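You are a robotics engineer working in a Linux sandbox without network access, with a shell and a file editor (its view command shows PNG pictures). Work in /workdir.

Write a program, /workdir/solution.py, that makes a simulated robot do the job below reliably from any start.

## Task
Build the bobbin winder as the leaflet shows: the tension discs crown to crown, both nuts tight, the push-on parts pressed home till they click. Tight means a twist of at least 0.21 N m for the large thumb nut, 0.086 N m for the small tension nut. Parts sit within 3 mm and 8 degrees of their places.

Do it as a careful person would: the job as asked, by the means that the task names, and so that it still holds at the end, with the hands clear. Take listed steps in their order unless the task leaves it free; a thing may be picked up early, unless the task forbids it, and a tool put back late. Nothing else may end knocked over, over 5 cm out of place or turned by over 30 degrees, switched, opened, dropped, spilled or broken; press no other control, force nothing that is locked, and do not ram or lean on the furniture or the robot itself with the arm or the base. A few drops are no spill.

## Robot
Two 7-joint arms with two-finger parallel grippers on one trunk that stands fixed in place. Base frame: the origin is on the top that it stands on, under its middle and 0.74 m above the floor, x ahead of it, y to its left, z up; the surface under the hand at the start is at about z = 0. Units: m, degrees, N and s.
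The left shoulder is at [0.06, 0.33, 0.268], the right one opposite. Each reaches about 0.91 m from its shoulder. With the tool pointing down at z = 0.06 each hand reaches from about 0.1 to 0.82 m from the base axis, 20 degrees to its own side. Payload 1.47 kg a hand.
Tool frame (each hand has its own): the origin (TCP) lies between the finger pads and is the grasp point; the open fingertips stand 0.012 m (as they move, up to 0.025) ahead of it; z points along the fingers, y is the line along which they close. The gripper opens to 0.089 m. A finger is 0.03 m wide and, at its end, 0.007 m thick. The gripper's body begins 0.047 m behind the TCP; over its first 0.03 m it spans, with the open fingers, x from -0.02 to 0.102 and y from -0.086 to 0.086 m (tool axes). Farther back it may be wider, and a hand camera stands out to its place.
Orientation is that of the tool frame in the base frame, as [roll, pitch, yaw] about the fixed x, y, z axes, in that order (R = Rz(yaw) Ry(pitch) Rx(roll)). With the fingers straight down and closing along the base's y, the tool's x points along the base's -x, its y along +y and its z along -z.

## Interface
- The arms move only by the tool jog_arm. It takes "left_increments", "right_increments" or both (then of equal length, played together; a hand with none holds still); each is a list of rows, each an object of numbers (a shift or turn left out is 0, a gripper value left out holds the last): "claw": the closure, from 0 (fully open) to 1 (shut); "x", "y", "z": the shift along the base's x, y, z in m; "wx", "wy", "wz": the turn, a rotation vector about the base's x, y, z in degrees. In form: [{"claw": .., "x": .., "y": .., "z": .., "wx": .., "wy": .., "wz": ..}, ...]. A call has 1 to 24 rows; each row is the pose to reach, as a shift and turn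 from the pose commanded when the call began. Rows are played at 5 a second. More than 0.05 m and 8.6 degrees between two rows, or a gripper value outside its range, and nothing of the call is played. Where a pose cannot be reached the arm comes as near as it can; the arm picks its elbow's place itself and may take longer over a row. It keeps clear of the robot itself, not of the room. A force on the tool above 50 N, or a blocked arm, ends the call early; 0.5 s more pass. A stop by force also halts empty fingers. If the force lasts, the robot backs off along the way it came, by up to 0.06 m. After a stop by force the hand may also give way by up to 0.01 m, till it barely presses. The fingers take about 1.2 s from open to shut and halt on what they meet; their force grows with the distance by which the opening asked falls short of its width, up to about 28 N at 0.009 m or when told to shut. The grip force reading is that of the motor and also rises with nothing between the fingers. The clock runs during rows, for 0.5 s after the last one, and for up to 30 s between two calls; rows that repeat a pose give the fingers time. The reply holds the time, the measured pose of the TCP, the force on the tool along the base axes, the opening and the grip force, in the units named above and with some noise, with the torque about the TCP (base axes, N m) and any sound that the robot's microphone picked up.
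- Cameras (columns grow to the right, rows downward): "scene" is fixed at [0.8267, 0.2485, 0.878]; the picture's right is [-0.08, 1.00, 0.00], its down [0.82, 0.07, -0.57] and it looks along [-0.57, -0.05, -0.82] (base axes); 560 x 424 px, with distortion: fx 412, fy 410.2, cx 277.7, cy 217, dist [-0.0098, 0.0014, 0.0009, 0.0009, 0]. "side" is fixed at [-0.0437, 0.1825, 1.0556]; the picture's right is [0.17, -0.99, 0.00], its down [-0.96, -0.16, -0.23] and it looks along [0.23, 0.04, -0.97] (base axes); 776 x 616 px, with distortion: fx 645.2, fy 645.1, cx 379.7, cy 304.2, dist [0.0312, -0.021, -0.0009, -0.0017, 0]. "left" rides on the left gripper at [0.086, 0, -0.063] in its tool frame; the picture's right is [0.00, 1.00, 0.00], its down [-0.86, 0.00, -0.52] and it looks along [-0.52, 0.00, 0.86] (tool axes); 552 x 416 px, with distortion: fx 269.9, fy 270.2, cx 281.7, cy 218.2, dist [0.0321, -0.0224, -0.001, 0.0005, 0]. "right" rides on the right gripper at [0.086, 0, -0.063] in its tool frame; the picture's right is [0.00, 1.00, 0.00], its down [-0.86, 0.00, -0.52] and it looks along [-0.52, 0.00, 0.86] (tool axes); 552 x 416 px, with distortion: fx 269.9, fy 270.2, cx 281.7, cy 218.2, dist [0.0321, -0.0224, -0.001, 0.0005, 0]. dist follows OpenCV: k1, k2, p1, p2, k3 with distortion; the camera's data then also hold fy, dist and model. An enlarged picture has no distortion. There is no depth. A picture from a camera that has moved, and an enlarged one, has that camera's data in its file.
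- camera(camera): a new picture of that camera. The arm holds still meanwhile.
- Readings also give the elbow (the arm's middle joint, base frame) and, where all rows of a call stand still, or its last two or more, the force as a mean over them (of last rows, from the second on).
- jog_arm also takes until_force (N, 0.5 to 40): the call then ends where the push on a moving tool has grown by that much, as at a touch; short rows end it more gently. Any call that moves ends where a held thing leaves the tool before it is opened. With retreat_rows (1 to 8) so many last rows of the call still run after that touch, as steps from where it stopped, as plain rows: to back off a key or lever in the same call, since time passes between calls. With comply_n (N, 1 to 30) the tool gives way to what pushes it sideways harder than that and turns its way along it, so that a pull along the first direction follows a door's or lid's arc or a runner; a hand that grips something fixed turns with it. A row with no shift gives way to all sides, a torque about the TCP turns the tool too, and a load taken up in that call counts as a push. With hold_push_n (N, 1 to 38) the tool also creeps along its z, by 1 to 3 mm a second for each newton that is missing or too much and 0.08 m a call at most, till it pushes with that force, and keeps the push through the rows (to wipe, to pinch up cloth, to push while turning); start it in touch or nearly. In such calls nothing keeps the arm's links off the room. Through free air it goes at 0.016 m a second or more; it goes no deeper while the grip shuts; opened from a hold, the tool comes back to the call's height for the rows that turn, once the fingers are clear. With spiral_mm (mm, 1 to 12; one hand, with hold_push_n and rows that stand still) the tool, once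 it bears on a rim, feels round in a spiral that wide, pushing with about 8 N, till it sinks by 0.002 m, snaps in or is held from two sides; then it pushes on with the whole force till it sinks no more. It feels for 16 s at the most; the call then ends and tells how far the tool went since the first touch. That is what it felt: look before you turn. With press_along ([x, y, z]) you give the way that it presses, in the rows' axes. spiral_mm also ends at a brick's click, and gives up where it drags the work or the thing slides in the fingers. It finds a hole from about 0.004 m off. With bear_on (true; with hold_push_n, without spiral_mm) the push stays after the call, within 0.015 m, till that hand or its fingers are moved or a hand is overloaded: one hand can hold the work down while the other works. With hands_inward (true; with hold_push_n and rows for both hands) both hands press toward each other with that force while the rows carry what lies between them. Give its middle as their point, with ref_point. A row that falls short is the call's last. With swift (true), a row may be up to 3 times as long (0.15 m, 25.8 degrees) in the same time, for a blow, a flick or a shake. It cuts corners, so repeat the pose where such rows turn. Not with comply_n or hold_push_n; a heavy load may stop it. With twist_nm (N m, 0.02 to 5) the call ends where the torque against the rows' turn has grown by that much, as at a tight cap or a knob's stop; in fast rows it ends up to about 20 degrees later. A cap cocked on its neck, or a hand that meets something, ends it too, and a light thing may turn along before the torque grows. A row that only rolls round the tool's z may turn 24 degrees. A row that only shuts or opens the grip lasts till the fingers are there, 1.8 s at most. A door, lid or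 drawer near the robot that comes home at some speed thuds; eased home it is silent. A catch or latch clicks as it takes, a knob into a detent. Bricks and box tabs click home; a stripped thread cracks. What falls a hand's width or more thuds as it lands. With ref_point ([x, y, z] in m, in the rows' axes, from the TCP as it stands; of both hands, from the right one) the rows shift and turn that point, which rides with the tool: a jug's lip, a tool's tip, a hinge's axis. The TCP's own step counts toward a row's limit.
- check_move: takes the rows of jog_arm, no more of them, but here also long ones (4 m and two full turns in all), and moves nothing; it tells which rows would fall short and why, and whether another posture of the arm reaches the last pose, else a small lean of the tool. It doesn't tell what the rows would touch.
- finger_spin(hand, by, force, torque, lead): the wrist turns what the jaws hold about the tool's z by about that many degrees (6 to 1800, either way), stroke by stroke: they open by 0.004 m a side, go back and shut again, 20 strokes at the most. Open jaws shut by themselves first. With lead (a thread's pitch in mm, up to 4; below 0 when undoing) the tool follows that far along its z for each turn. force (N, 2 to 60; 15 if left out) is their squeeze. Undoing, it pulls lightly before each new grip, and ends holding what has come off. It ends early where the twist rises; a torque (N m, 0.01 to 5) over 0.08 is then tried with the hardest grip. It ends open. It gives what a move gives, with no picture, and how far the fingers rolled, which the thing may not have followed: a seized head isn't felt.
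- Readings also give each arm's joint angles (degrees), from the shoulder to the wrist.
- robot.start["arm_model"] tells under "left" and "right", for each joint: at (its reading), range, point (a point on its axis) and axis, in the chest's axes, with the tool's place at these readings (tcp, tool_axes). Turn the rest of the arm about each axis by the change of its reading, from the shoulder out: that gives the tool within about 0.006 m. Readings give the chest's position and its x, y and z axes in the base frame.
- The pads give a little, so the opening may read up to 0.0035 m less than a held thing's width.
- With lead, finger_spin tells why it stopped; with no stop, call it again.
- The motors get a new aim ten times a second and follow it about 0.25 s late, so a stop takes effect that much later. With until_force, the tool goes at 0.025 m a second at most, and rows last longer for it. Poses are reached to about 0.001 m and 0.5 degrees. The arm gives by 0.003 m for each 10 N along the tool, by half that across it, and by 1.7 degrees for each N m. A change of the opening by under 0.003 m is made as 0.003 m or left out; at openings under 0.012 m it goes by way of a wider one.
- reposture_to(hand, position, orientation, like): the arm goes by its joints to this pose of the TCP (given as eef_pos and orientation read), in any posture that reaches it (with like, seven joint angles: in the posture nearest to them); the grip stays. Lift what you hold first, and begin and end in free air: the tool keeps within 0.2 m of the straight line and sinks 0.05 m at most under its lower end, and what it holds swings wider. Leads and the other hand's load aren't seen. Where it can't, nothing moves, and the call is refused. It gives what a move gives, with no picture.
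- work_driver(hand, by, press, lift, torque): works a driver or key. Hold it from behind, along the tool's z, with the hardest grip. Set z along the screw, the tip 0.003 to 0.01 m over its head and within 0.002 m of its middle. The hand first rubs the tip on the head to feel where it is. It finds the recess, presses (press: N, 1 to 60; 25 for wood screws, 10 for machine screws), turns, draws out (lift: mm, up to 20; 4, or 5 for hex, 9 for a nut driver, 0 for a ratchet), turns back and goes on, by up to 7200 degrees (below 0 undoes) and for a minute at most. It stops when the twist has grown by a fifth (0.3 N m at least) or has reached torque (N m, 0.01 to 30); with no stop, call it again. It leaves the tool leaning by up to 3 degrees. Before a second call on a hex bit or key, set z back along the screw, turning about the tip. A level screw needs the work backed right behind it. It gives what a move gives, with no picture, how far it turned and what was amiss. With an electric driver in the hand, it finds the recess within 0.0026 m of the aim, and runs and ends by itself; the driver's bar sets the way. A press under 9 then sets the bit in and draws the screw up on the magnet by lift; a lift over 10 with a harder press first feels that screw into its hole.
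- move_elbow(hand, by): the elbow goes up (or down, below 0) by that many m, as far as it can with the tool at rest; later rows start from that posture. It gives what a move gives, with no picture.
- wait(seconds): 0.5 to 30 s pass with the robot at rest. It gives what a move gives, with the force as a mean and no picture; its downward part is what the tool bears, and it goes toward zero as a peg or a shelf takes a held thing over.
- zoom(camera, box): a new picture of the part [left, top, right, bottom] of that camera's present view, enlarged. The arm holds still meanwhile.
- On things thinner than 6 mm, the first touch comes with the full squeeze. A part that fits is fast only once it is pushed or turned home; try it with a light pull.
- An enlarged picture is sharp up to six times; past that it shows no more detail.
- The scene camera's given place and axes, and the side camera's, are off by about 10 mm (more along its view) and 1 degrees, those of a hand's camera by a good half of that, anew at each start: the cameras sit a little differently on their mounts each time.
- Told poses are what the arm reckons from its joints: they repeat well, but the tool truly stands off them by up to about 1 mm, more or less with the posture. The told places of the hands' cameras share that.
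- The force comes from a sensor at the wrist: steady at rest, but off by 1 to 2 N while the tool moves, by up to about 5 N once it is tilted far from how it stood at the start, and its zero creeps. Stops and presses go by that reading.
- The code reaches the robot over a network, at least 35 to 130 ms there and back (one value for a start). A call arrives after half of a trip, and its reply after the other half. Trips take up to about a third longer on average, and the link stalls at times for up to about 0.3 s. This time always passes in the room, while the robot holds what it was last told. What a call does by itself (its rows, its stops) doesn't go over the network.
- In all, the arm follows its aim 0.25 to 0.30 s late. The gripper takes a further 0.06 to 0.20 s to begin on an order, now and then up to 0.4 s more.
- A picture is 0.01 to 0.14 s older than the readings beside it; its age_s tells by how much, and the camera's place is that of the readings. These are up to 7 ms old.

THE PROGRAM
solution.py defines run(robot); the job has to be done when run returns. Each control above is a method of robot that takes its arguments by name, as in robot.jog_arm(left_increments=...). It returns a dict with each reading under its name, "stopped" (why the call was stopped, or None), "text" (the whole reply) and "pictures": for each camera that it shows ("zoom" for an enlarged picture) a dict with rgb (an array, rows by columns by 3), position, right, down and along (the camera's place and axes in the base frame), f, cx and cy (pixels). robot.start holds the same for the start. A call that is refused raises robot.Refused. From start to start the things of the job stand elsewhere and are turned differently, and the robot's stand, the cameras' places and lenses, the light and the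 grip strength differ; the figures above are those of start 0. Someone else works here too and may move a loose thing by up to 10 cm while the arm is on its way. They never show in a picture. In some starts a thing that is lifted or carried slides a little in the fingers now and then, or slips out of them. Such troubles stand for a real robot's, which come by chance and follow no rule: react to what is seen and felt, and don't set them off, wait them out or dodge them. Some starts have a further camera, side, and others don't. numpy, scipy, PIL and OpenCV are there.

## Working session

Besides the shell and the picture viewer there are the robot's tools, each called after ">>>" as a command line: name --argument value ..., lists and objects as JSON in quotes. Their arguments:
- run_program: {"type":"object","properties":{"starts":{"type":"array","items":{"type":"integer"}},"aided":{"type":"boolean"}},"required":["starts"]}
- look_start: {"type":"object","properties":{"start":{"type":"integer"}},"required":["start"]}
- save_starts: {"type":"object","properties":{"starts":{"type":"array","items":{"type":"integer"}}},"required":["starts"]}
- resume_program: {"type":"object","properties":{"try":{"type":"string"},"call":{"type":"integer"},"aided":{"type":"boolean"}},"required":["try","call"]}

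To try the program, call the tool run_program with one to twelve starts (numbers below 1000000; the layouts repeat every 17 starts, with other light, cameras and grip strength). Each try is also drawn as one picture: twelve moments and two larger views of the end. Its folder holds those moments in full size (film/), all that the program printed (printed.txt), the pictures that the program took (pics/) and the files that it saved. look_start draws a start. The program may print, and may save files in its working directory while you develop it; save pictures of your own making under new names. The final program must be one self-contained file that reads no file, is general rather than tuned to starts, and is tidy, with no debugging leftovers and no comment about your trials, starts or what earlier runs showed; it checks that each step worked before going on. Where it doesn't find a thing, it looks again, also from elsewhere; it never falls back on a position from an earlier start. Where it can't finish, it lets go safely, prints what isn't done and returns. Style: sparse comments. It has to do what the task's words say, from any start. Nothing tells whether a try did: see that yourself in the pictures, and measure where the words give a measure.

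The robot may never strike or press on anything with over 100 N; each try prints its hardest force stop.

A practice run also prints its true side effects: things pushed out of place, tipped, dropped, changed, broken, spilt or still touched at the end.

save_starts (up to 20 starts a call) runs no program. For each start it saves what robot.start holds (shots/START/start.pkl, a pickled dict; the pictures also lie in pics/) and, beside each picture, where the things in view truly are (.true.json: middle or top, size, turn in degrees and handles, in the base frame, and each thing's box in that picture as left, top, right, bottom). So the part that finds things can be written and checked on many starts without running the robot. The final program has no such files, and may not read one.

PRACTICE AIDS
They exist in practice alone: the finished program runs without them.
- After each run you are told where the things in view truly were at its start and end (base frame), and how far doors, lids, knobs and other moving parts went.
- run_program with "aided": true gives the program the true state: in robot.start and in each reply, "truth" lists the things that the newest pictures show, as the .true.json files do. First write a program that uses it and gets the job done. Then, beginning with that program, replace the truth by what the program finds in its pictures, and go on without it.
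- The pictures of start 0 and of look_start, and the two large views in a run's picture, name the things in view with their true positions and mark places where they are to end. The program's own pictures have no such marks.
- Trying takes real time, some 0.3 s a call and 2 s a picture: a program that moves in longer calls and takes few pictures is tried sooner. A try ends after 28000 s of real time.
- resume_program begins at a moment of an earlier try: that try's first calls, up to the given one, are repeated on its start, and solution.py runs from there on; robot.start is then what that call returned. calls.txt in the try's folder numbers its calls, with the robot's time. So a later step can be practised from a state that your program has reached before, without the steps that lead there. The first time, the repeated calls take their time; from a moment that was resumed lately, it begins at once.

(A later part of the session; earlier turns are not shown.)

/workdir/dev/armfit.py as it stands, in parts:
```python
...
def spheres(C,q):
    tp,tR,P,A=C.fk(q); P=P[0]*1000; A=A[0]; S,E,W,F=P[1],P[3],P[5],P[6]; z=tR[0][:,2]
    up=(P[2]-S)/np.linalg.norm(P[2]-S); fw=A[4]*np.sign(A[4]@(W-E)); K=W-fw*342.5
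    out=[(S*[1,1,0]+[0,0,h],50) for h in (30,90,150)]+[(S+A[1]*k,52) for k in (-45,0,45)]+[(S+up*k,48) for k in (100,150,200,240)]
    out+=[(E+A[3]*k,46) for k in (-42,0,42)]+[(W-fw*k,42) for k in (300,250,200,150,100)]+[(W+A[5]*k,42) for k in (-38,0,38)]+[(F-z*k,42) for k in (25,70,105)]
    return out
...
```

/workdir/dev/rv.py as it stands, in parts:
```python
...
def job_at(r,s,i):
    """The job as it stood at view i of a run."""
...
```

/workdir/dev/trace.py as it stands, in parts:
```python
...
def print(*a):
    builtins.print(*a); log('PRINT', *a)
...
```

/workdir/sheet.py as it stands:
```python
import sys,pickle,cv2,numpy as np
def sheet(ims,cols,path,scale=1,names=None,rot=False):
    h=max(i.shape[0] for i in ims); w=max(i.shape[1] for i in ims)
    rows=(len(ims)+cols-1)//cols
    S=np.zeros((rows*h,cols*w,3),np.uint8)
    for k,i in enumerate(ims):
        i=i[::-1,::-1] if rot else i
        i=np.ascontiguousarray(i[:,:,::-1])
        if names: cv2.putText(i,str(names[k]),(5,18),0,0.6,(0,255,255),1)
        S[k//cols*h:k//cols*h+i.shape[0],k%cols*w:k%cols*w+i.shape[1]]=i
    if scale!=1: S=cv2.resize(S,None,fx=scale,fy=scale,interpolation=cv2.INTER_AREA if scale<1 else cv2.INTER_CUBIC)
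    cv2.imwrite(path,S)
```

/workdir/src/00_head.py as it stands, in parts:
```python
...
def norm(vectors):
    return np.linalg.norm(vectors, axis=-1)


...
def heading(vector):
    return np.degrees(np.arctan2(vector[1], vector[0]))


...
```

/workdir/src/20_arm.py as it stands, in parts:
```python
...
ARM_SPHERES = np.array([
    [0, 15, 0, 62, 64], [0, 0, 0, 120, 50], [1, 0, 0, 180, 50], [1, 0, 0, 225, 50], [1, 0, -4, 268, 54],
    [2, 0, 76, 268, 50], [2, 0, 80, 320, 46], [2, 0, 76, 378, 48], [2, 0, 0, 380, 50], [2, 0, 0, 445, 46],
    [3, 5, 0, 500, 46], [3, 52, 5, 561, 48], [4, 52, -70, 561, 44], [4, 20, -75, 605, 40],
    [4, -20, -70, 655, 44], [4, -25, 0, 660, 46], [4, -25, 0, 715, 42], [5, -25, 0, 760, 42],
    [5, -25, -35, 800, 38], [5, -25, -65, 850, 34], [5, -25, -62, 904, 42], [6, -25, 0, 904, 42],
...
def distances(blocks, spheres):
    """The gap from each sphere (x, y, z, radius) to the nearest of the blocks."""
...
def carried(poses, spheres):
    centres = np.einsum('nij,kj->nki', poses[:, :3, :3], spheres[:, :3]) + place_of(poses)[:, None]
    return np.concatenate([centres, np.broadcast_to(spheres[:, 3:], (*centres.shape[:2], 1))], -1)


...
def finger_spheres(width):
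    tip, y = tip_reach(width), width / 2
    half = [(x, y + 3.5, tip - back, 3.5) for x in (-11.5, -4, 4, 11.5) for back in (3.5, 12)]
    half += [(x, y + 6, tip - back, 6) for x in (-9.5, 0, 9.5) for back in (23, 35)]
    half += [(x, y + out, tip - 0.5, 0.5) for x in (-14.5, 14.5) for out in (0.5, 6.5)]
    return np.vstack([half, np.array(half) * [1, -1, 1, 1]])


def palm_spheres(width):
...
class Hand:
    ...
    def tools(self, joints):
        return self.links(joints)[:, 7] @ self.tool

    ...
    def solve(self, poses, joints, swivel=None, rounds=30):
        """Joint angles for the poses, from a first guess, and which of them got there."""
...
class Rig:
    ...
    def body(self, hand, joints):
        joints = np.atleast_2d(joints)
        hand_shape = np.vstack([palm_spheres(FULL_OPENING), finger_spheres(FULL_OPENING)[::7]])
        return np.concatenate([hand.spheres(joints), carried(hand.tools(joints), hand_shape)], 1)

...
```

```bash
cd /workdir; cat src/50_pick.py
```

```text
# ---------------------------------------------------------------- taking and putting down

CARRY_HEIGHT = 68
THIN = 1  # with less headroom a part has to be pinched by the fingers' corners
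LEANS = tuple(sign * lean for lean in (0, 12, 20, 26, 35, 45, 55, 63, 70) for sign in (1, -1))

# A held part is to come down by rise to any of the poses, and may be let go above it by any of the lifts.
Goal = namedtuple('Goal', 'poses rise lifts leans')


def squared(pose):
    """The same axis and foot, with x in the upright plane through the axis."""
    return frame(place_of(pose), heading(axis_of(pose)) * Z) @ frame(turn=tilt_of(pose) * Y)


def reversed_pose(name, pose):
    return pose @ frame(PARTS[name].solid.height * Z, 180 * X)


def spun(pose):
    return np.array([pose @ frame(turn=spin * Z) for spin in YAWS])


def corner_grasps(foot, width):
    """Tool poses that pinch a flat, thin part with the corners of the fingers, which alone get low enough on it."""
    corner = (-FINGER_HALF_WIDTH, 0, tip_reach(width))
    tools = [downward(yaw, -lean) for lean in (63, 70) for yaw in YAWS]
    return np.array([moved(tool, foot + unit(axis_of(tool) * [1, 1, 0]) - apply(tool, corner)) for tool in tools])


class Picker(Store):
    """Takes loose parts so that they can be brought to a goal, by way of the bench if need be."""

    def headroom(self, name, pose, hold):
        """How far the fingertips may reach below the place where they take a part."""
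        return apply(pose, hold.height * Z)[2] - self.support_under(middle_of(name, pose))[1] - 0.7

    def grasps(self, name, pose, hold, leans):
        """Tool poses that take a part across its axis with the fingertips clear of its support, and their costs."""
        contact, skin = apply(pose, hold.height * Z), apply(pose, skin_of(PARTS[name].solid)[:, :3])
        headroom, tools, costs = self.headroom(name, pose, hold), [], []
        if headroom < THIN:
            tools = corner_grasps(contact - (headroom + 0.7) * Z, hold.width)
            return tools, 10 + 8 * axis_of(tools)[:, 2]
        corners = [(side * FINGER_HALF_WIDTH, 0, tip_reach(hold.width)) for side in (1, -1)]
        for yaw in YAWS:
            square = squared(pose) @ downward(yaw)
            plumb = 5 * round(np.degrees(np.arctan2(-square[2, 0], -square[2, 2])) / 5)
            for tilt in {0, *(plumb + lean for lean in leans)}:
                tool = square @ frame(turn=tilt * Y)
                lean, roll, down = -tool[2, :3]
                room = headroom - abs(roll) * (hold.width / 2 + 7)
                overhang = min(room, hold.depth + 12 * abs(lean)) / (2 * abs(lean) + 1e-6)
                least = np.clip(FINGER_HALF_WIDTH - overhang, 0, 10)
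                asides = {np.sign(lean) * least, *((-9, 9) if leans or tilt else ())}
                for aside in asides if down > 0.3 > abs(roll) else ():
                    depth = min(hold.depth, (room - FINGER_HALF_WIDTH * abs(lean) + aside * lean) / down)
                    at = moved(tool, contact - apply(tool, (aside, 0, tip_reach(hold.width) - depth)))
                    if name == 'wheel' and apply(inverse(pose) @ at, corners)[:, 2].min() < CRANK_FOOT - 0.5:
                        continue
                    x, y, z = apply(inverse(at), skin).T
                    between = (abs(x) < FINGER_HALF_WIDTH + 1) & (z < tip_reach(hold.width) + 0.5)
                    if depth > min(2.5, headroom - 0.3) and (abs(y[between]) <= hold.width / 2 + 0.5).all():
                        tools.append(at)
                        costs.append(abs(tilt) / 25 + 2 * lean ** 2 + 12 * abs(roll) + 4 / max(depth, 1)
                                     + abs(aside) / 8)
        return np.reshape(tools, (-1, 4, 4)), np.array(costs)

    def grasp_room(self, name, pose, hold, tools):
        """The room round the fingers while they close on a part."""
        near = (name, self.support_under(middle_of(name, pose))[0])
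        return np.minimum(*(self.hand_room(tools, hold.width + more, near=near, held=('unseen',)) for more in (0, 11)))

    def place_options(self, hand, name, grip, width, goal):
        """Ways to bring a part, gripped like this, to a goal; each is tagged with the part's pose and the lift."""
        tools, held = goal.poses @ inverse(grip), (name, 'unseen')
        lifts = np.full(len(tools), np.inf)
        for lift in goal.lifts:
            index = np.flatnonzero(lifts == np.inf)
            lifted = raised(tools[index], lift)
            room = np.minimum(*(self.hand_room(lifted, width + more, held=held) for more in (1.5, 7)))
            lifts[index[room > 0.7]] = lift
        index = np.flatnonzero(lifts < np.inf)
        poses, tools, lifts = goal.poses[index], tools[index], lifts[index]
        return [option._replace(tag=(poses[option.tag], lifts[option.tag])) for option in self.options(
            hand, raised(tools, lifts), width + 7, goal.rise - lifts, 0.3 * lifts, held=held)]

    def picks(self, name, pose, leans):
        """Ways to take a part; each is tagged with the part's pose and the hold."""
        part, picks = PARTS[name], []
        near = (name, self.support_under(middle_of(name, pose))[0])
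        rise = max(CARRY_HEIGHT, part.solid.height * abs(pose[2, 2]) + 25 - part.holds[0].height + part.holds[0].depth)
        for way_up in [pose, reversed_pose(name, pose)] if name in REVERSIBLE else [pose]:
            for hold in part.holds[:None if leans else 1]:
                tools, costs = self.grasps(name, way_up, hold, leans)
                costs = costs + 12 * np.exp(-self.grasp_room(name, pose, hold, tools).clip(-5) / 0.8)
                picks += [pick._replace(tag=(way_up, hold), cost=pick.cost + 0.5 * (hand is not self.busy))
                          for hand in self.ready_hands()
                          for pick in self.options(hand, tools, hold.width + 11, rise, costs, near, ('unseen',))
                          if pick.cost < 40]
        return sorted(picks, key=lambda pick: pick.cost)

    def plan(self, name, pose, goal):
        """The picks from which a part can be brought to a goal, with their whole cost."""
        plans, onward, cheapest = [], {}, np.inf
        for leans in ((), goal.leans)[:1 + bool(goal.leans)]:
            for pick in self.picks(name, pose, leans):
                if pick.cost > cheapest + 1:
                    break
                grip = inverse(pick.pose) @ pick.tag[0]
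                key = (pick.hand.side, *np.round(np.r_[place_of(grip) / 2, 12 * grip[:3, 0 if name == 'wheel' else 2]]))
                if key not in onward:
                    onward[key] = self.place_options(pick.hand, name, grip, pick.tag[1].width, goal)[:1]
                for place in onward[key]:
                    plans.append(pick._replace(cost=pick.cost + place.cost))
                    cheapest = min(cheapest, plans[-1].cost)
            if cheapest < 13:
                break
        return plans

    def pick(self, name, goal):
        """Takes a loose part; returns the hand, or None if no grasp leads to the goal."""
        for count in range(4):
            option = self.reach(self.plan(name, self.loose[name].pose, goal))
            if option is None:
                return None
            hand, (planned, hold) = option.hand, option.tag
            self.inspect(hand, name)
            pose = self.loose[name].pose
            pose = reversed_pose(name, pose) if name in REVERSIBLE and axis_of(pose) @ axis_of(planned) < 0 else pose
            before, after = (apply(each, hold.height * Z) for each in (planned, pose))
            turn = (turn_between(planned, pose) if name == 'wheel'
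                    else np.degrees(np.cross(axis_of(planned), axis_of(pose))))
            #L log('PICK', name, hand.side, 'cost %.1f' % option.cost, 'lean %.0f' % (180 - tilt_of(option.pose)), 'off', after - before, turn, 'grip', place_of(inverse(option.pose) @ planned))
            target = frame(after, turn) @ frame(-before) @ option.pose
            change = max(norm(after - before) / 3, abs(after - before)[2], norm(turn) / 4)
            if (axis_of(pose) @ axis_of(planned) > 0 and change < 1 + count / 3
                    and self.grasp_room(name, pose, hold, target[None])[0] > 1 - count / 2):
                self.grasp(hand, name, pose, hold, target)
                return hand
        raise Trouble(f'the {name} could not be measured')

    def grasp(self, hand, name, pose, hold, target):
        tips = apply(target, finger_spheres(hold.width)[-4:, :3])[:, 2].min() - 0.5
        top = apply(pose, skin_of(PARTS[name].solid)[:, :3])[:, 2].max()
        advance = (tip_reach(hold.width) - tip_reach(hand.width)) * -target[2, 2]
        close_to_support = tips < self.support_under(middle_of(name, pose))[1] + 1.5
        thin = self.headroom(name, pose, hold) < THIN
        self.jog(hand, raised(target, max(top + 8 - tips, 10)))
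        if (self.jog(hand, raised(target, 3), step=4, until_force=4)
                or self.jog(hand, raised(target, -(advance + 2 + 2 * thin) * close_to_support), step=1, until_force=3)):
            self.jog(hand, raised(hand.aim, advance + 0.4 * (not thin)))
        elif close_to_support and hand.pose[2, 3] < target[2, 3]:
            self.jog(hand, target)
        if hand.pose[2, 3] < target[2, 3] + 2.5:
            if thin:  # the full squeeze would make the fingers ride up on it while it lies
                self.set_jaws(hand, hold.width + 4.5)
                self.jog(hand, hand.aim, hold.width - 1.4, dwell=3)
                self.jog(hand, raised(hand.aim, 6), step=2)
            self.jog(hand, hand.aim, 0, dwell=2)
        self.forget_part(name)
        self.last_seen[name] = middle_of(name, pose)
        if not hold.width - 4 < hand.width < hold.width + 2:
            hand.balked.append(raised(target, hand.hover - target[2, 3]))
            raise Trouble(f'the fingers missed the {name}')
        grip = inverse(hand.pose) @ raised(pose, 6 * thin)
        contact = apply(grip, hold.height * Z)
        square = np.degrees(np.cross(axis_of(grip), unit(axis_of(grip) * [1, 0, 1])))
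        hand.held, hand.held_width, hand.came_from = name, hand.width, pose
        self.origins.setdefault(name, pose)
        self.set_grip(hand, frame(contact * [1, 0, 1], square) @ frame(-contact) @ grip)
        self.sort_out()
        self.measure_grip(hand, resting=True)
        self.jog(hand, raised(hand.aim, 6), step=3)
        self.withdraw(hand)

    def set_grip(self, hand, grip):
        hand.grip, hand.load = grip, carried(grip[None], skin_of(PARTS[hand.held].solid))[0]

    def measure_grip(self, hand, resting=False):
        """Sees how the part sits between the fingers; tells whether it has slid.

        One picture hardly tells a shift along the fingers from one across them. But while the part still rests its
        height is known, and later it is far likelier to slide down than aside."""
        name = hand.held
        view = self.zoom(hand, middle_of(name, hand.pose @ hand.grip), 22 + size_of(name))
        down = unit(-view.tool[2, :3] * [1, 0, 1])
        axes = np.array([np.cross(Y, down), Y, down])

        def grip_at(x):
            return swung(name, hand.grip, np.r_[x[:3] @ axes, x[3:]])

        def bodies(x):
            return [(view, *body) for body in bodies_of(name, view.tool @ grip_at(x))]

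        def share(x, slack=0.25):
            found, length = view.support(*bodies(x)[0][1:], slack=slack)
            return found * min(1, length / (whole + 1e-6))

        def fitted(asides, drops, tilts, sigma):
            starts = [np.r_[aside, 0.0, drop, 0, tilt, 0] for aside in asides for drop in drops for tilt in tilts]
            rough = max(starts, key=lambda x: share(x, 0.6) - 0.015 * norm(x * [1, 0, 0.35, 0, 0.3, 0]))
            return fit(bodies, rough, sigma, [2, 1.2, 0.7, 0.4, 0.3])

        whole = view.support(*bodies(np.zeros(6))[0][1:])[1]
        if resting:
            x = fitted([0], [0], [0], [1.5, 0.5, 0.15, 0.4, 0.5, 2])
        else:
            x = fitted([0], range(-4, 13), [0], [0.12, 0.3, 2, 0.3, 0.4, 2])
            free = fitted(np.arange(-7.5, 8, 1.5), (-4, -2, 0, 2, 4), range(-20, 21, 5), [2, 0.5, 2, 0.7, 4, 2])
            #L log('   likely', x, '%.2f' % share(x), 'free', free, '%.2f' % share(free))
            x = free if share(free) > share(x) + 0.3 else x
        self.set_grip(hand, grip_at(x))
        #L log('GRIP', name, 'rest' if resting else '', x, '%.2f' % share(0 * x)); truth_grip(hand)
        return (abs(x[[0, 2, 4]]) > [1.5, 1.5, 3]).any()

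    def let_go(self, hand, width):
        hand.empty()
        self.set_jaws(hand, width + 8)
        self.withdraw(hand)

    def free_spots(self):
        """A few places on the bench with room round them, within easy reach of the hands; the best first."""
        grid = apply(self.room, np.mgrid[-400:401:20, -280:141:20, 0:1].reshape(3, -1).T)
        room = distances(self.blocks(('bench', 'unseen')), np.c_[grid + 6 * Z, np.zeros(len(grid))])
        stretch = np.mean([((norm(grid - hand.foot) - 420) / 160) ** 2 for hand in self.ready_hands()], 0)
        sides = np.cross(self.busy.foot, np.vstack([place_of(self.plate), grid]))[:, 2] > 0
        past_mast = sides[1:] != sides[0]
        costs, spots = 12 * np.exp(-room / 35) + stretch + 4 * past_mast + norm(grid - place_of(self.plate)) / 300, []
        for _ in range(3):
            spots.append(grid[costs.argmin()])
            costs = costs + 20 * (norm(grid - spots[-1]) < 130)
        return spots

    def rests(self, name):
        """Poses in which a part may be let go on a free spot, grouped by tilt and spot, the more upright first."""
        solid, spots = PARTS[name].solid, self.free_spots()
        tilts = [tilt for tilt in map(tilt_of, solid.stances) if tilt < 135]
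        if tilts[0] < 1:
            tipping = np.degrees(np.arctan2(solid.outline[solid.outline[:, 1] < 0.1, 0].max(), solid.middle[2]))
            tilts += [share * tipping for share in (0.4, 0.8) if tipping > 40]
        return [standing(solid, tilt, spot) for tilt in sorted(tilts) for spot in spots]

    def bench_goal(self, poses, lifts=(0, 2, 4)):
        return Goal(np.concatenate([spun(pose) for pose in poses]), CARRY_HEIGHT + lifts[0], lifts, LEANS)

    def set_down(self, hand, wished=()):
        """Puts the held part on the bench: as wished, or so that it rests, or back, or else just as it is held."""
        name = hand.held
        as_held = standing(PARTS[name].solid, tilt_of(hand.pose @ hand.grip), self.free_spots()[0])
        goals = [self.bench_goal(poses) for poses in (*self.rests(name), [hand.came_from])]
        for goal in (*wished, *goals, self.bench_goal(as_held, range(0, 30, 3))):
            option = self.reach(self.place_options(hand, name, hand.grip, hand.held_width, goal))
            if option is not None:
                self.jog(hand, raised(option.pose, 14))
                self.jog(hand, raised(option.pose, -1.5 * (option.tag[1] == 0)), step=1.5, until_force=3)
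                self.last_seen[name] = middle_of(name, hand.pose @ hand.grip)
                return self.let_go(hand, hand.width + 4)
        raise Impasse(f'the {name} can be neither put on nor put down')

    def stopovers(self, name, goal):
        """Goals on free spots for a part: more upright than it is, or at least so that it can go on to its goal."""
        tilt = tilt_of(self.loose[name].pose)
        tilt = min(tilt, 180 - tilt) if name in REVERSIBLE else tilt
        if tilt > 135:
            yield from (self.bench_goal(poses) for poses in self.rests(name) if tilt_of(poses[0]) > tilt - 110)
            yield from self.overturns(name)
            return
        for poses in self.rests(name):
            if tilt_of(poses[0]) > tilt - 20:
                plans = [self.plan(name, pose, goal) if tilt_of(pose) < tilt + 35 else [] for pose in poses]
                costs = [min((pick.cost for pick in plan), default=np.inf) for plan in plans]
                poses = [pose for pose, cost in zip(poses, costs) if cost < min(*costs, 20) + 2.5]
            if poses:
                yield self.bench_goal(poses)

    def overturns(self, name):
        """Goals for a part that lies upside down: just past its tipping point, as low as the hand allows.

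        A thin one goes back onto its peg first, where the fingers can take it aslant."""
        solid, spots = PARTS[name].solid, self.free_spots()
        for lift, past in ((0, 30), (0, 18), (20, 30), (20, 18), (0, 9), (20, 9)):
            poses = [pose for spot in spots[:2] for pose in standing(solid, tipping(solid) - past, spot)]
            yield self.bench_goal(poses, range(lift, lift + 20, 4))
        if name in self.origins and norm(place_of(self.origins[name] - self.loose[name].pose)) > 20:
            yield self.bench_goal([reversed_pose(name, self.origins[name])])

    def rearrange(self, name, goal):
        for stopover in self.stopovers(name, goal) if self.picks(name, self.loose[name].pose, LEANS) else ():
            hand = self.pick(name, stopover)
            if hand is not None:
                #L log('REARRANGE', name, '->', tilt_of(stopover.poses[0]), place_of(stopover.poses[0]), stopover.lifts)
                return self.set_down(hand, [stopover])
        self.nudge(name)

    def drags(self, name):
        """Ways to put the shut fingertips on a part's top; each is tagged with a drag toward freer ground."""
        skin = apply(self.loose[name].pose, skin_of(PARTS[name].solid)[:, :3])
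        crest = skin[skin[:, 2] > skin[:, 2].max() - 1].mean(0)
        blocks = self.blocks(('bench', 'unseen', name, self.support_under(crest)[0]))
        corners = [(x, y, tip_reach(0)) for x in (-FINGER_HALF_WIDTH, FINGER_HALF_WIDTH) for y in (-7, 7)]
        manner, poses, ways, costs = dict(near=(name,), held=('unseen',)), [], [], []
        wide_bore = PARTS[name].solid.bore > 6  # the tips' short edge would wedge in it
        attitudes = [(lean, turn) for lean in (0, 25, 50) for turn in range(0, 360, 90)
                     if not (wide_bore and lean and turn % 180 == 0)]
        for yaw in YAWS:
            way = 40 * downward(yaw)[:3, 0]
            room = [distances(blocks, np.c_[skin + share * way, 0 * skin[:, 0]]).min() for share in (0.2, 0.5, 1)]
            for lean, turn in attitudes:
                pose = frame(turn=lean * np.cross(Z, unit(way))) @ downward(yaw + turn)
                tips = apply(pose, corners)
                back = 0.2 * (lean == 0 and turn % 180 == 0)
                pose = moved(pose, crest - back * way - tips[tips[:, 2] < tips[:, 2].min() + 1].mean(0))
                if self.hand_room(np.linspace(pose, moved(pose, way), 5), 0, **manner).min() > 0.5:
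                    poses, ways = poses + [pose], ways + [way]
                    costs.append(3 * np.exp(-np.array(room) / 8).sum() - 5 * back + lean / 20 + self.random.uniform())
        return [option._replace(tag=ways[option.tag]) for hand in self.ready_hands() for rise in (CARRY_HEIGHT, 15)
                for option in self.options(hand, poses, 0, rise, np.add(costs, 60 / rise), **manner)]

    def nudge(self, name):
        option = self.reach(self.drags(name))
        if option is None:
            raise Trouble(f'the {name} is out of reach')
        hand, way = option.hand, option.tag
        #L log('NUDGE', name, place_of(option.pose), way, 'lean %.0f cost %.1f' % (180 - tilt_of(option.pose), option.cost))
        self.last_seen[name] = middle_of(name, self.loose[name].pose) + 0.7 * way
        self.forget_part(name)
        self.jog(hand, raised(option.pose, 8))
        self.jog(hand, option.pose, step=1.5, until_force=3)
        self.jog(hand, hand.aim, dwell=10, hold_push_n=5, press_along=[0, 0, -1])
        self.jog(hand, moved(hand.aim, way), step=3, until_force=10)
        self.jog(hand, raised(hand.aim, 12), step=4)
        self.withdraw(hand)

    def fetch(self, name, goal):
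        """Gets a part into a hand so that it can go to its goal, and returns the hand."""
        for count in range(5):
            if not self.sure_of(name):
                self.find(name)
            hand = self.pick(name, goal)
            if hand is not None:
                return hand
            if count == 0:
                hand, _ = self.look(self.ready_hands(), middle_of(name, self.loose[name].pose), 170, 200, skip=(name,))
                if hand is not None:
                    self.inspect(hand, name)
            else:
                self.rearrange(name, goal)
        raise Trouble(f'the {name} is out of reach')
```

```bash
cd /workdir; sed -n '612,680p' runs/060_start123/log.txt | cut -c1-330; cat src/00_head.py | sed -n 1,90p
```

```text
  [482.7] wait seconds:0.5 -> [255.1  71.7  36.4] w31.9 F [ 0.3 -0.3  0.3]   | 
  view 109 right at [255.  72.   6.] 132.0
GRIP wheel rest [ 0.42  0.34 -0.83  0.09 -0.2   0.26] 0.80
  [483.8] jog_arm right_increments:2r:z=6.00 -> [255.9  71.8  42. ] w31.9 F [ 0.  -0.5 -3. ]   | 
  [484.8] jog_arm right_increments:2r:z=62.00 -> [255.2  71.5 104.1] w31.9 F [ 0.2  0.2 -2.4]   | 
  [486.4] reposture_to hand:left like:[84, -52, -33, 115, -27, 110, 38] -> [320.7 259.8 419.9] w88.9 F [ 0.6 -0.2  0. ] dq 5.0  | 
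  [492.3] reposture_to hand:right like:[84, 20, 0, 105, 0, 55, 119] -> [115.7 218.  141.3] w31.9 F [ 0.2 -0.3 -2.4] dq 1.0  | 
  [493.4] wait seconds:0.5 -> [115.8 217.9 141.2] w31.9 F [ 0.2 -0.3 -2.6]   | 
  view 110 right at [116. 217. 111.] 132.0
   likely [ 0.23 -0.04 -0.36  0.02  0.21 -0.23] 0.89 free [ 0.3  -0.05 -0.41  0.02  0.23 -0.24] 0.90
GRIP wheel  [ 0.23 -0.04 -0.36  0.02  0.21 -0.23] 0.89
  view 111 right at [115. 221.  37.] 34
HOME wheel [0. 0.] 0.00 0
  view 112 right at [115. 221.  37.] 140
  [497.1] jog_arm right_increments:3r:x=-0.55 y=0.08 z=-43.28 wx=0.10 wy=0.18 wz=-0.24 -> [115.9 218.6  98.4] w31.9 F [ 0.1 -0.1 -2.6]   | 
   ease h 44.28 off [-0.25  0.61] F [0. 0. 0.] drift [0. 0.] rot [-0.2   0.03  0.19] w 31.9 
  [498.1] jog_arm right_increments:2r:x=-0.30 y=-0.13 z=-2.00 -> [115.  218.6  96.6] w31.9 F [ 0.4 -0.2 -2.3]   | 
   ease h 42.48 off [-0.25 -0.29] F [ 0.3 -0.1  0.3] drift [-0.3  -0.13] rot [-0.2   0.03  0.19] w 31.9 
  [499.1] jog_arm right_increments:2r:x=0.18 y=-0.20 z=-2.00 wx=-0.01 wy=0.00 wz=0.00 -> [115.  218.3  94.4] w31.9 F [-0.2 -0.1 -2.2]   | 
   ease h 40.28 off [ 0.05 -0.29] F [-0.3  0.   0.4] drift [-0.12 -0.27] rot [-0.2   0.03  0.19] w 31.9 
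  [500.1] jog_arm right_increments:2r:x=0.11 z=-2.00 wx=-0.00 wy=0.00 -> [116.  217.9  92.1] w31.9 F [-0.1  0.2 -2.6]   | 
   ease h 37.98 off [0.45 0.71] F [-0.2  0.3  0. ] drift [-0.01 -0.24] rot [-0.2   0.03  0.19] w 31.9 
  [501.0] jog_arm right_increments:2r:x=-0.37 y=0.35 z=-2.00 wx=0.02 wy=-0.00 wz=-0.00 -> [115.  218.3  90. ] w31.9 F [ 0.5  0.  -2.6]   | 
   ease h 35.88 off [ 0.05 -0.29] F [0.4 0.1 0. ] drift [-0.39  0.02] rot [-0.2   0.03  0.19] w 31.9 
  [502.0] jog_arm right_increments:2r:x=0.19 y=0.03 z=-2.00 -> [114.9 218.   88.4] w31.9 F [ 0.1 -0.4 -2.4]   | 
   ease h 34.28 off [ 0.35 -0.39] F [ 0.  -0.3  0.2] drift [-0.19  0.05] rot [-0.2   0.03  0.19] w 31.9 
  [503.4] jog_arm right_increments:2r:x=0.19 y=0.09 z=-2.00 wx=-0.01 wy=0.00 wz=0.00 -> [115.9 218.3  86.4] w31.9 F [ 0.1  0.1 -2.4]   | 
   ease h 32.28 off [0.05 0.61] F [0.  0.2 0.2] drift [0.   0.19] rot [-0.2   0.03  0.19] w 31.9 
  [504.4] jog_arm right_increments:2r:x=-0.30 y=0.05 z=-2.00 -> [115.9 218.3  86.4] w31.9 F [ 0.2  0.1 -2.6]   | 
   ease h 32.28 off [0.05 0.61] F [0.1 0.2 0. ] drift [-0.3   0.23] rot [-0.2   0.03  0.19] w 31.9 
  [505.4] jog_arm right_increments:2r:x=-0.29 y=0.09 z=-2.00 wx=0.01 wy=-0.00 wz=-0.00 -> [115.9 218.3  86.4] w31.9 F [ 0.1  0.1 -2.6]   | 
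   ease h 32.28 off [0.05 0.61] F [0.  0.2 0. ] drift [-0.59  0.28] rot [-0.2   0.03  0.19] w 31.9 
  [506.4] jog_arm right_increments:2r:x=-0.30 y=0.05 z=-2.00 -> [115.9 218.3  86.5] w31.9 F [ 0.2  0.  -2.4]   | 
   ease h 32.38 off [0.05 0.61] F [0.1 0.1 0.2] drift [-0.9   0.33] rot [-0.2   0.03  0.19] w 31.9 
  [507.4] jog_arm right_increments:2r:x=-1.82 y=0.24 z=-2.00 wx=0.19 wy=-0.03 wz=-0.18 -> [115.9 218.3  86.4] w31.9 F [ 0.1  0.  -2.4]   | 
   ease h 32.28 off [0.05 0.61] F [0.  0.1 0.2] drift [-1.19  0.36] rot [-0.2   0.03  0.19] w 31.9 
  [508.4] jog_arm right_increments:2r:x=-0.30 y=0.03 z=-2.00 -> [115.9 218.3  86.4] w31.9 F [ 0.1  0.1 -2.5]   | 
   ease h 32.28 off [0.05 0.61] F [0.  0.2 0.1] drift [-1.49  0.4 ] rot [-0.2   0.03  0.19] w 31.9 
  [509.4] jog_arm right_increments:2r:x=-0.30 y=0.07 z=-2.00 wx=0.00 wy=-0.00 -> [115.9 218.3  86.4] w31.9 F [ 0.2  0.2 -2.3]   | 
   ease h 32.28 off [0.05 0.61] F [0.1 0.3 0.3] drift [-1.79  0.45] rot [-0.2   0.03  0.19] w 31.9 
  [510.2] jog_arm right_increments:2r:x=-2.72 y=0.36 z=-2.00 wx=0.19 wy=-0.03 wz=-0.18 -> [115.9 218.3  86.4] w31.9 F [ 0.1  0.3 -2.5]   | right hand out of reach, approached as far as the arm can: row 1 (row 1: the arm would meet the other arm; short by 0.003 m and 0.0 degrees)
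   ease h 32.28 off [0.05 0.61] F [0.  0.4 0.1] drift [-2.09  0.5 ] rot [-0.2   0.03  0.19] w 31.9 
  [511.1] jog_arm right_increments:2r:x=-0.30 y=0.11 z=-2.00 wx=0.01 wy=-0.00 wz=-0.00 -> [115.9 218.3  86.5] w31.9 F [ 0.1  0.1 -2.4]   | 
   ease h 32.38 off [0.05 0.61] F [0.  0.2 0.2] drift [-2.39  0.58] rot [-0.2   0.03  0.19] w 31.9 
  [511.9] jog_arm right_increments:2r:x=-3.32 y=0.50 z=-2.00 wx=0.19 wy=-0.03 wz=-0.18 -> [115.9 218.3  86.4] w31.9 F [ 0.2  0.1 -2.4]   | right hand out of reach, approached as far as the arm can: row 1 (row 1: the arm would meet the other arm; short by 0.004 m and 0.0 degrees)
   ease h 32.28 off [0.05 0.61] F [0.1 0.2 0.2] drift [-2.69  0.62] rot [-0.2   0.03  0.19] w 31.9 
  [512.9] jog_arm right_increments:2r:x=-0.29 y=0.05 z=-2.00 -> [115.9 218.3  86.5] w31.9 F [ 0.   0.1 -2.3]   | 
   ease h 32.38 off [0.05 0.61] F [-0.1  0.2  0.3] drift [-2.98  0.67] rot [-0.2   0.03  0.19] w 31.9 
  [513.7] jog_arm right_increments:2r:x=-3.63 y=0.57 z=-2.00 wx=0.19 wy=-0.03 wz=-0.18 -> [115.9 218.3  86.4] w31.9 F [ 0.4  0.  -2.3]   | right hand out of reach, approached as far as the arm can: row 1 (row 1: the arm would meet the other arm; short by 0.004 m and 0.0 degrees)
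   ease h 32.28 off [0.05 0.61] F [0.3 0.1 0.3] drift [-3.    0.72] rot [-0.2   0.03  0.19] w 31.9 
  [514.7] jog_arm right_increments:2r:y=0.03 z=-2.00 -> [116.  218.4  84.3] w31.9 F [ 0.3 -0.2 -2.5]   | 
   ease h 30.18 off [-0.05  0.71] F [ 0.2 -0.1  0.1] drift [-3.    0.75] rot [-0.2   0.03  0.19] w 31.9 
  [516.3] jog_arm right_increments:5r:y=0.03 z=-19.18 wx=0.01 wy=-0.00 wz=-0.00 until_force:4 -> [116.  218.4  65.1] w31.9 F [ 0.  -0.2 -2.4]   | 
   ease h 10.98 off [-0.05  0.71] F [-0.1 -0.1  0.2] drift [-3.    0.71] rot [-0.2   0.03  0.19] w 31.9 
  [517.3] jog_arm right_increments:2r:y=-0.08 z=-2.00 wx=-0.01 wy=0.00 wz=0.00 -> [116.  218.3  63.3] w31.9 F [-0.4 -0.1 -2.3]   | 
   ease h 9.18 off [0.05 0.71] F [-0.5  0.   0.3] drift [-3.    0.67] rot [-0.2   0.03  0.19] w 31.9 
  [518.2] jog_arm right_increments:2r:z=-1.18 wx=-0.00 wy=0.00 -> [115.8 218.4  62.4] w31.9 F [ 0.1 -0.1 -2.4]   | 
   ease h 8.28 off [-0.05  0.51] F [0.  0.  0.2] drift [-3.   0.7] rot [-0.2   0.03  0.19] w 31.9 
   ease h 8.28 off [3.03 1.61] F [0. 0. 0.] drift [0. 0.] rot [-0.2   0.03  0.19] w 31.9 
  [519.2] jog_arm right_increments:2r:x=1.09 y=3.97 z=-5.28 wx=0.01 wy=-0.00 wz=-0.00 until_force:4 -> [116.9 221.4  57.7] w31.9 F [-0.1 -0.3 -2.4]   | 
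   ease h 3.58 off [0.04 2.72] F [-0.2 -0.2  0. ] drift [-0.81  1.52] rot [-0.2   0.03  0.19] w 31.9 
  [520.0] jog_arm right_increments:2r:x=-4.92 y=1.42 z=-2.00 wx=0.20 wy=-0.03 wz=-0.19 -> [116.8 221.4  57.9] w31.9 F [-0.1 -0.4 -2.2]   | right hand out of reach, approached as far as the arm can: row 1 (row 1: the arm would meet the other arm; short by 0.005 m and 0.0 degrees)
   ease h 3.78 off [0.04 2.62] F [-0.2 -0.3  0.2] drift [-2.19  1.51] rot [-0.2   0.03  0.19] w 31.9 
  [520.8] jog_arm right_increments:2r:x=-5.64 y=1.35 z=-2.00 wx=0.19 wy=-0.03 wz=-0.18 -> [116.8 221.4  57.8] w31.9 F [ 0.  -0.3 -2.4]   | right hand out of reach, approached as far as the arm can: row 1 (row 1: the arm would meet the other arm; short by 0.006 m and 0.0 degrees)
   ease h 3.68 off [0.04 2.62] F [-0.1 -0.2  0. ] drift [-3.    1.49] rot [-0.2   0.03  0.19] w 31.9 
  [521.6] jog_arm right_increments:2r:x=-5.63 y=1.39 z=-2.00 wx=0.20 wy=-0.03 wz=-0.19 -> [116.8 221.4  57.8] w31.9 F [ 0.1 -0.4 -2.4]   | right hand out of reach, approached as far as the arm can: row 1 (row 1: the arm would meet the other arm; short by 0.006 m and 0.0 degrees)
   ease h 3.68 off [0.04 2.62] F [ 0.  -0.3  0. ] drift [-3.    1.48] rot [-0.2   0.03  0.19] w 31.9 
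  [522.4] jog_arm right_increments:2r:x=-5.63 y=1.37 z=-2.00 wx=0.20 wy=-0.03 wz=-0.19 -> [116.8 221.4  57.8] w31.9 F [-0.2 -0.2 -2.4]   | right hand out of reach, approached as far as the arm can: row 1 (row 1: the arm would meet the other arm; short by 0.006 m and 0.0 degrees)
   ease h 3.68 off [0.04 2.62] F [-0.3 -0.1  0. ] drift [-3.    1.46] rot [-0.2   0.03  0.19] w 31.9 
"""Builds the hand bobbin winder. Lengths are in mm, angles in degrees, poses are 4x4 frames."""
from collections import namedtuple

import cv2
import numpy as np
from scipy.optimize import linear_sum_assignment
from scipy.spatial.transform import Rotation

X, Y, Z = np.eye(3)


class Trouble(Exception):
    """A step did not work out."""


class Impasse(Exception):
    """A step did not work out, and trying again will not help."""


def retried(step, *arguments):
    for _ in range(3):
        try:
            return step(*arguments)
        except Trouble as mishap:
            trouble = str(mishap)
    raise Impasse(trouble)


def frame(at=(0, 0, 0), turn=(0, 0, 0)):
    pose = np.eye(4)
    pose[:3, :3] = Rotation.from_rotvec(np.array(turn, float), degrees=True).as_matrix()
    pose[:3, 3] = at
    return pose


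def moved(pose, shift):
    return frame(shift) @ pose


def raised(poses, heights):
    poses = np.array(poses, float)
    poses[..., 2, 3] += heights
    return poses


def shifted(pose, x):
    """A pose moved by x[:3] and turned about its own origin by x[3:], both in base axes."""
    turned = frame(turn=x[3:6]) @ pose
    turned[:3, 3] = place_of(pose) + x[:3]
    return turned


def apply(pose, points):
    return np.asarray(points, float) @ pose[:3, :3].T + pose[:3, 3]


def inverse(pose):
    return np.linalg.inv(pose)


def place_of(pose):
    return pose[..., :3, 3]


def axis_of(pose):
    return pose[..., :3, 2]


def norm(vectors):
    return np.linalg.norm(vectors, axis=-1)


def unit(vectors):
    return vectors / (norm(vectors)[..., None] + 1e-12)


def turn_between(start, end):
    return Rotation.from_matrix(end[:3, :3] @ start[:3, :3].T).as_rotvec(degrees=True)


def angle_between(a, b):
    return np.degrees(np.arctan2(norm(np.cross(a, b)), np.dot(a, b)))


def heading(vector):
    return np.degrees(np.arctan2(vector[1], vector[0]))


def tilt_of(pose):
    return angle_between(axis_of(pose), Z)
```

```bash
cd /workdir; cat dev/rv.py; cat dev/trace.py; cat dev/load.py | head -40; cat build.sh
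```

```text
from load import *
import glob
class Dummy:
    class Refused(Exception): pass
def loadrun(r):
    d=sorted(glob.glob(f'/workdir/runs/{int(r):03d}_*'))[0]
    o=pickle.load(open(d+'/out.pkl','rb')); o['dir']=d
    return o
def mkview(o,i,final=True):
    e=o['views'][i]
    return View(e['pic'],o['state']['hands'][e['side']][0] if final else e['mount'],e['tool'],e['width'])
def mkjob(o,cls=None):
    r=Dummy(); r.start=o['start']; j=(cls or Bench)(r)
    for k,v in o['state'].items():
        if k=='things': j.things={n:[Block(*b) for b in bl] for n,bl in v.items()}
        elif k=='hands':
            for h in j.hands: h.mount,h.plate=v[h.side]
        else: setattr(j,k,v)
    return j
def loadrun2(r,s):
    d=f'/workdir/runs/{int(r):03d}_start{s}'; o=pickle.load(open(d+'/out.pkl','rb')); o['dir']=d; return o
SURVEY={s:(9 if s in (0,2,4,8) else 7 if s==3 else 10) for s in range(17)}
NAMES={'axle bush':'bush','drive wheel':'wheel','flat washer':'washer','bobbin spindle':'spindle','steel bobbin':'bobbin','tension disc':'disc','tension spring':'spring','felt pad':'felt','mint thread spool':'spool','large thumb nut':'large nut','crank knob':'knob','rubber tyre':'tyre','small tension nut':'small nut','guide post':'guide post','spool pin':'spool pin','spool stopper':'stopper'}
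def tname(t):
    n=NAMES.get(t['name'],t['name'])
    return n if n!='disc' else 'lower disc' if t['tilt']<90 else 'upper disc'
def truths(o,upto=None):
    T={}
    for e in o['views'][:upto]:
        for t in e['truth']: T[tname(t)]=t
    return T
import re
def job_at(r,s,i):
    """The job as it stood at view i of a run."""
    o=loadrun2(r,s); j=mkjob(o,Job); e=o['views'][i]
    j.built=dict(e['built']); j.sightings=[{n:Guess(50,1,p)} for n,p in e['loose'].items()]
    for line in open(o['dir']+'/log.txt'):
        if line.startswith(f'  view {i} '): break
        m=re.search(r'reposture_to hand:(\w+) like:(\[.*?\])',line)
        if m: j.hands[m[1]=='right'].joints=np.radians(eval(m[2]))
    for k,h in enumerate(j.hands):
        if 'joints' in e: h.joints=e['joints'][k]
        h.pose=h.aim=h.tools(h.joints[None])[0]
    h=j.busy=j.hands[e['side']=='right']; h.width=e['width']
    if e['held']: h.held,h.held_width=e['held'],e['width']; j.set_grip(h,e['grip'])
    j.sort_out()
    return o,j,h


# ======== development trace (not part of the final program)
import pickle, time, os
np.set_printoptions(precision=2, suppress=True, linewidth=200)
TR = dict(n=0, views=[], t=0, truth={})
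import builtins
def log(*a):
    if 'f' not in TR: TR['f'] = open('log.txt', 'w')
    builtins.print(*a, file=TR['f'], flush=True)
def print(*a):
    builtins.print(*a); log('PRINT', *a)
def _short(v):
    if isinstance(v, list) and v and isinstance(v[0], dict):
        return f"{len(v)}r:" + ' '.join(f"{k}={x * (1000 if k in 'xyz' else 1):.2f}" for k, x in v[-1].items() if abs(x) > 1e-5 or k == 'claw')
    if isinstance(v, list): return str(np.round(v, 3).tolist())
    return str(v)
def _call(self, control, **a):
    try:
        r = _call0(self, control, **a)
    except Trouble as e:
        log('  REFUSED', control, {k: _short(v) for k, v in a.items()}, e); raise
    TR['t'] = r.get('t', TR['t']); TR['last'] = r; TR['n'] += 1
    if 'truth' in r: TR['truth'] = r['truth']
    side = a.get('hand') or a.get('camera') or ('left' if 'left_increments' in a else 'right')
    h = self.hands[side == 'right']
    if control in ('zoom', 'camera'):
        TR['pic'] = r['pictures'].get('zoom') or r['pictures'][side]
    else:
        extra = ''
        if control == 'wait': h = TR.get('hand', h)
        TR['hand'] = h
        if control == 'reposture_to': extra = 'dq %s' % np.abs(np.degrees(h.joints) - a['like']).max().round(); a = dict(hand=side, like=[round(x) for x in a['like']])
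        lines = [l for l in r['text'].split('\n') if not l.startswith(('left_', 'right_', 'chest', 't:', 'truth', 'left joints', 'right joints', 'stopped'))]
        log(f"  [{TR['t']:.1f}] {control}", ' '.join(f'{k}:{_short(v)}' for k, v in a.items()), '->', place_of(h.pose).round(1), f'w{h.width:.1f}', 'F', h.force.round(1), extra, (r['stopped'] or '')[:90], '|', ' / '.join(lines)[:400])
    return r
_call0 = Rig.call; Rig.call = _call
def _zoom(self, hand, point, span):
    v = _zoom0(self, hand, point, span); v.id = len(TR['views'])
    TR['views'].append(dict(pic=TR['pic'], call=TR['n'], mount=hand.mount.copy(), tool=hand.pose.copy(), width=hand.width, side=hand.side, point=np.array(point), span=span, truth=TR['truth'], t=TR['t'], tag=TR.get('tag'), fn=__import__('sys')._getframe(1).f_code.co_name, grip=hand.grip, held=hand.held, built=dict(getattr(self, 'built', {})), loose={n: g.pose for n, g in getattr(self, 'loose', {}).items()}))
    log(f'  view {v.id} {hand.side} at', np.round(point), span)
    return v
_zoom0 = Rig.zoom; Rig.zoom = _zoom
def truth_grip(hand):
    for t in TR['last'].get('truth', []):
        c = 1000 * np.array(t['centre'])
        m = apply(hand.pose @ hand.grip, PARTS[hand.held].solid.height / 2 * Z)
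        if norm(c - m) < 12: log('   truth-est (tool axes)', t['name'], (c - m) @ hand.pose[:3, :3], t['tilt'], round(tilt_of(hand.pose @ hand.grip)))
_run0 = run
def run(robot):
    try:
        _run0(robot)
    finally:
        print('t', TR['t'], 'cpu', round(time.process_time())); dump(TR['job'])
def dump(job):
    st = {k: v for k, v in vars(job).items() if k in ('plate', 'room', 'board', 'leaflet', 'built', 'start_shape', 'fast', 'last_seen')}
    st['things'] = {k: [tuple(b) for b in v] for k, v in job.things.items()}
    st['hands'] = {h.side: (h.mount, h.plate) for h in job.hands}
    pickle.dump(dict(views=TR['views'], state=st, start=job.robot.start, extra=TR.get('extra')), open('out.pkl', 'wb'))
import glob,sys,pickle,json,time,os
sys.path.insert(0,'/workdir')
from sheet import sheet
exec(compile(''.join(open(f).read() for f in sorted(glob.glob('/workdir/src/[0-9]*.py'))),'solution.py','exec'))
np.set_printoptions(precision=2,suppress=True,linewidth=160)
def shot(i): return pickle.load(open(f'/workdir/shots/{i}/start.pkl','rb'))
def truth(i):
    out=[]
    for f in sorted(glob.glob(f'/workdir/shots/{i}/pics/*.true.json')):
        for t in json.load(open(f))['things']:
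            if not any(o['name']==t['name'] and o['centre']==t['centre'] for o in out): out.append(t)
    return out
def draw(view,bodies,im=None,col=(0,255,0)):
    im=view.rgb.astype(np.uint8).copy() if im is None else im
    for s,p in bodies:
        for u in view.outline(s,p,[(a,b) for a,b in bodies if b is not p])[1]:
            cv2.circle(im,(int(u[0]*16),int(u[1]*16)),8,col,-1,cv2.LINE_AA,4)
    return im
#!/bin/bash
# build.sh [extra dev files...]; with extras the #L lines become code, without they are stripped (final build)
cd /workdir
if [ $# -gt 0 ]; then cat src/[0-9]*.py "$@" | sed 's/#L //' > solution.py; else cat src/[0-9]*.py | grep -v '#L ' > solution.py; fi
python3 -m py_compile solution.py && wc -l solution.py; rm -rf __pycache__
```

```bash
cd /workdir/dev; cat > /tmp/t1.py <<'E'
from rv import *
o,j,h=job_at(60,123,113)
L=j.hands[0]
L.joints=np.radians([84,-52,-33,115,-27,110,38])
q=np.radians([[84,20,0,105,0,55,119]])
p=h.tools(q)
for z in (141,120,100,86,70,58,53):
    pp=p.copy(); pp[0,:3,3]=(116,220,z)
    qq,ok=h.solve(pp,q,rounds=12)
    links=h.spheres(qq); palm=carried(h.tools(qq),np.vstack([palm_spheres(32),finger_spheres(32)[::7]]))
    mv=np.concatenate([links,palm],1)[0]; ot=j.body(L,L.joints)[0]
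    g=norm(mv[:,None,:3]-ot[None,:,:3])-mv[:,None,3]-ot[None,:,3]
    idx=np.dstack(np.unravel_index(np.argsort(g,axis=None)[:4],g.shape))[0]
    print(z,np.degrees(qq[0]).round(),[(int(a),int(b),round(g[a,b])) for a,b in idx], 'foot', distances(j.things['feet'],palm[0]).min().round())
print(heading(p[0,:,0]), len(ARM_SPHERES))
E
OMP_NUM_THREADS=1 PYTHONPATH=. python3 /tmp/t1.py; cd ..; for d in runs/05[4-9]_* runs/060_*; do [ -f $d/log.txt ] && echo $d $(grep -c "approached as far" $d/log.txt); done | awk '$2>0'; grep -c "would meet\|approached" runs/05[569]*/calls.txt | grep -v ":0"; head -5 runs/059_start132/calls.txt
```

```text
runs/057_start96 2
runs/060_start123 72
1 1.2 s jog_arm
2 2.5 s jog_arm
3 2.7 s camera
4 2.8 s camera
5 2.9 s cameraTraceback (most recent call last):
  File "/tmp/t1.py", line 1, in <module>
    from rv import *
  File "/workdir/dev/rv.py", line 1, in <module>
    from load import *
  File "/workdir/dev/load.py", line 3, in <module>
    from sheet import sheet
  File "/workdir/sheet.py", line 1, in <module>
    import sys,pickle,cv2,numpy as np
ModuleNotFoundError: No module named 'cv2'
```

```bash
cd /workdir/dev; OMP_NUM_THREADS=1 PYTHONPATH=.:$PYTHONPATH python3 /tmp/t1.py; cd ..; for d in runs/0[2-6]*; do [ -f $d/log.txt ] && echo $d $(grep -c "approached as far" $d/log.txt); done | awk '$2>0' | tr '\n' ';'; grep "approached as far" runs/057_start96/log.txt | cut -c1-300
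```

```text
141 [ 84.  21.   0. 105.  -0.  55. 119.] [(48, 4, 15), (47, 3, 17), (48, 3, 19), (47, 4, 20)] foot 46.0
120 [ 84.  22.   0. 106.  -0.  52. 119.] [(48, 3, 17), (47, 3, 18), (47, 2, 21), (48, 4, 22)] foot 37.0
100 [ 84.  24.   0. 107.  -0.  49. 119.] [(47, 2, 17), (48, 3, 19), (48, 2, 20), (47, 3, 24)] foot 33.0
86 [ 84.  26.   0. 108.  -0.  47. 119.] [(47, 2, 17), (48, 2, 17), (48, 3, 23), (46, 4, 26)] foot 27.0
70 [ 84.  27.   0. 108.  -0.  45. 119.] [(48, 2, 17), (47, 2, 19), (47, 1, 24), (24, 4, 26)] foot 17.0
58 [ 84.  28.   0. 108.  -0.  43. 119.] [(48, 2, 18), (47, 1, 20), (40, 0, 22), (47, 2, 23)] foot 12.0
53 [ 84.  29.   0. 108.  -0.  43. 119.] [(48, 2, 19), (47, 1, 19), (40, 0, 20), (47, 2, 25)] foot 12.0
-35.00036316772799 25
runs/029_start21 17;runs/030_start21 3;runs/031_start21 1;runs/031_start38 2;runs/031_start55 1;runs/038_start54 7;runs/045_start76 7;runs/057_start96 2;runs/060_start123 72;  [1112.5] jog_arm right_increments:6r:z=-5.04 until_force:3 -> [109.5  56.1  28.1] w24.8 F [-1.  -1.3  1.1]   | right hand out of reach, approached as far as the arm can: row 6 (row 6: the arm would meet the robot's body; short by 0.003 m and 0.0 degrees)
  [1136.3] jog_arm right_increments:6r:z=-5.04 until_force:3 -> [109.6  55.9  28.2] w24.8 F [-1.2 -1.3  0.9]   | right hand out of reach, approached as far as the arm can: row 6 (row 6: the arm would meet the robot's body; short by 0.003 m and 0.0 degrees)
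```

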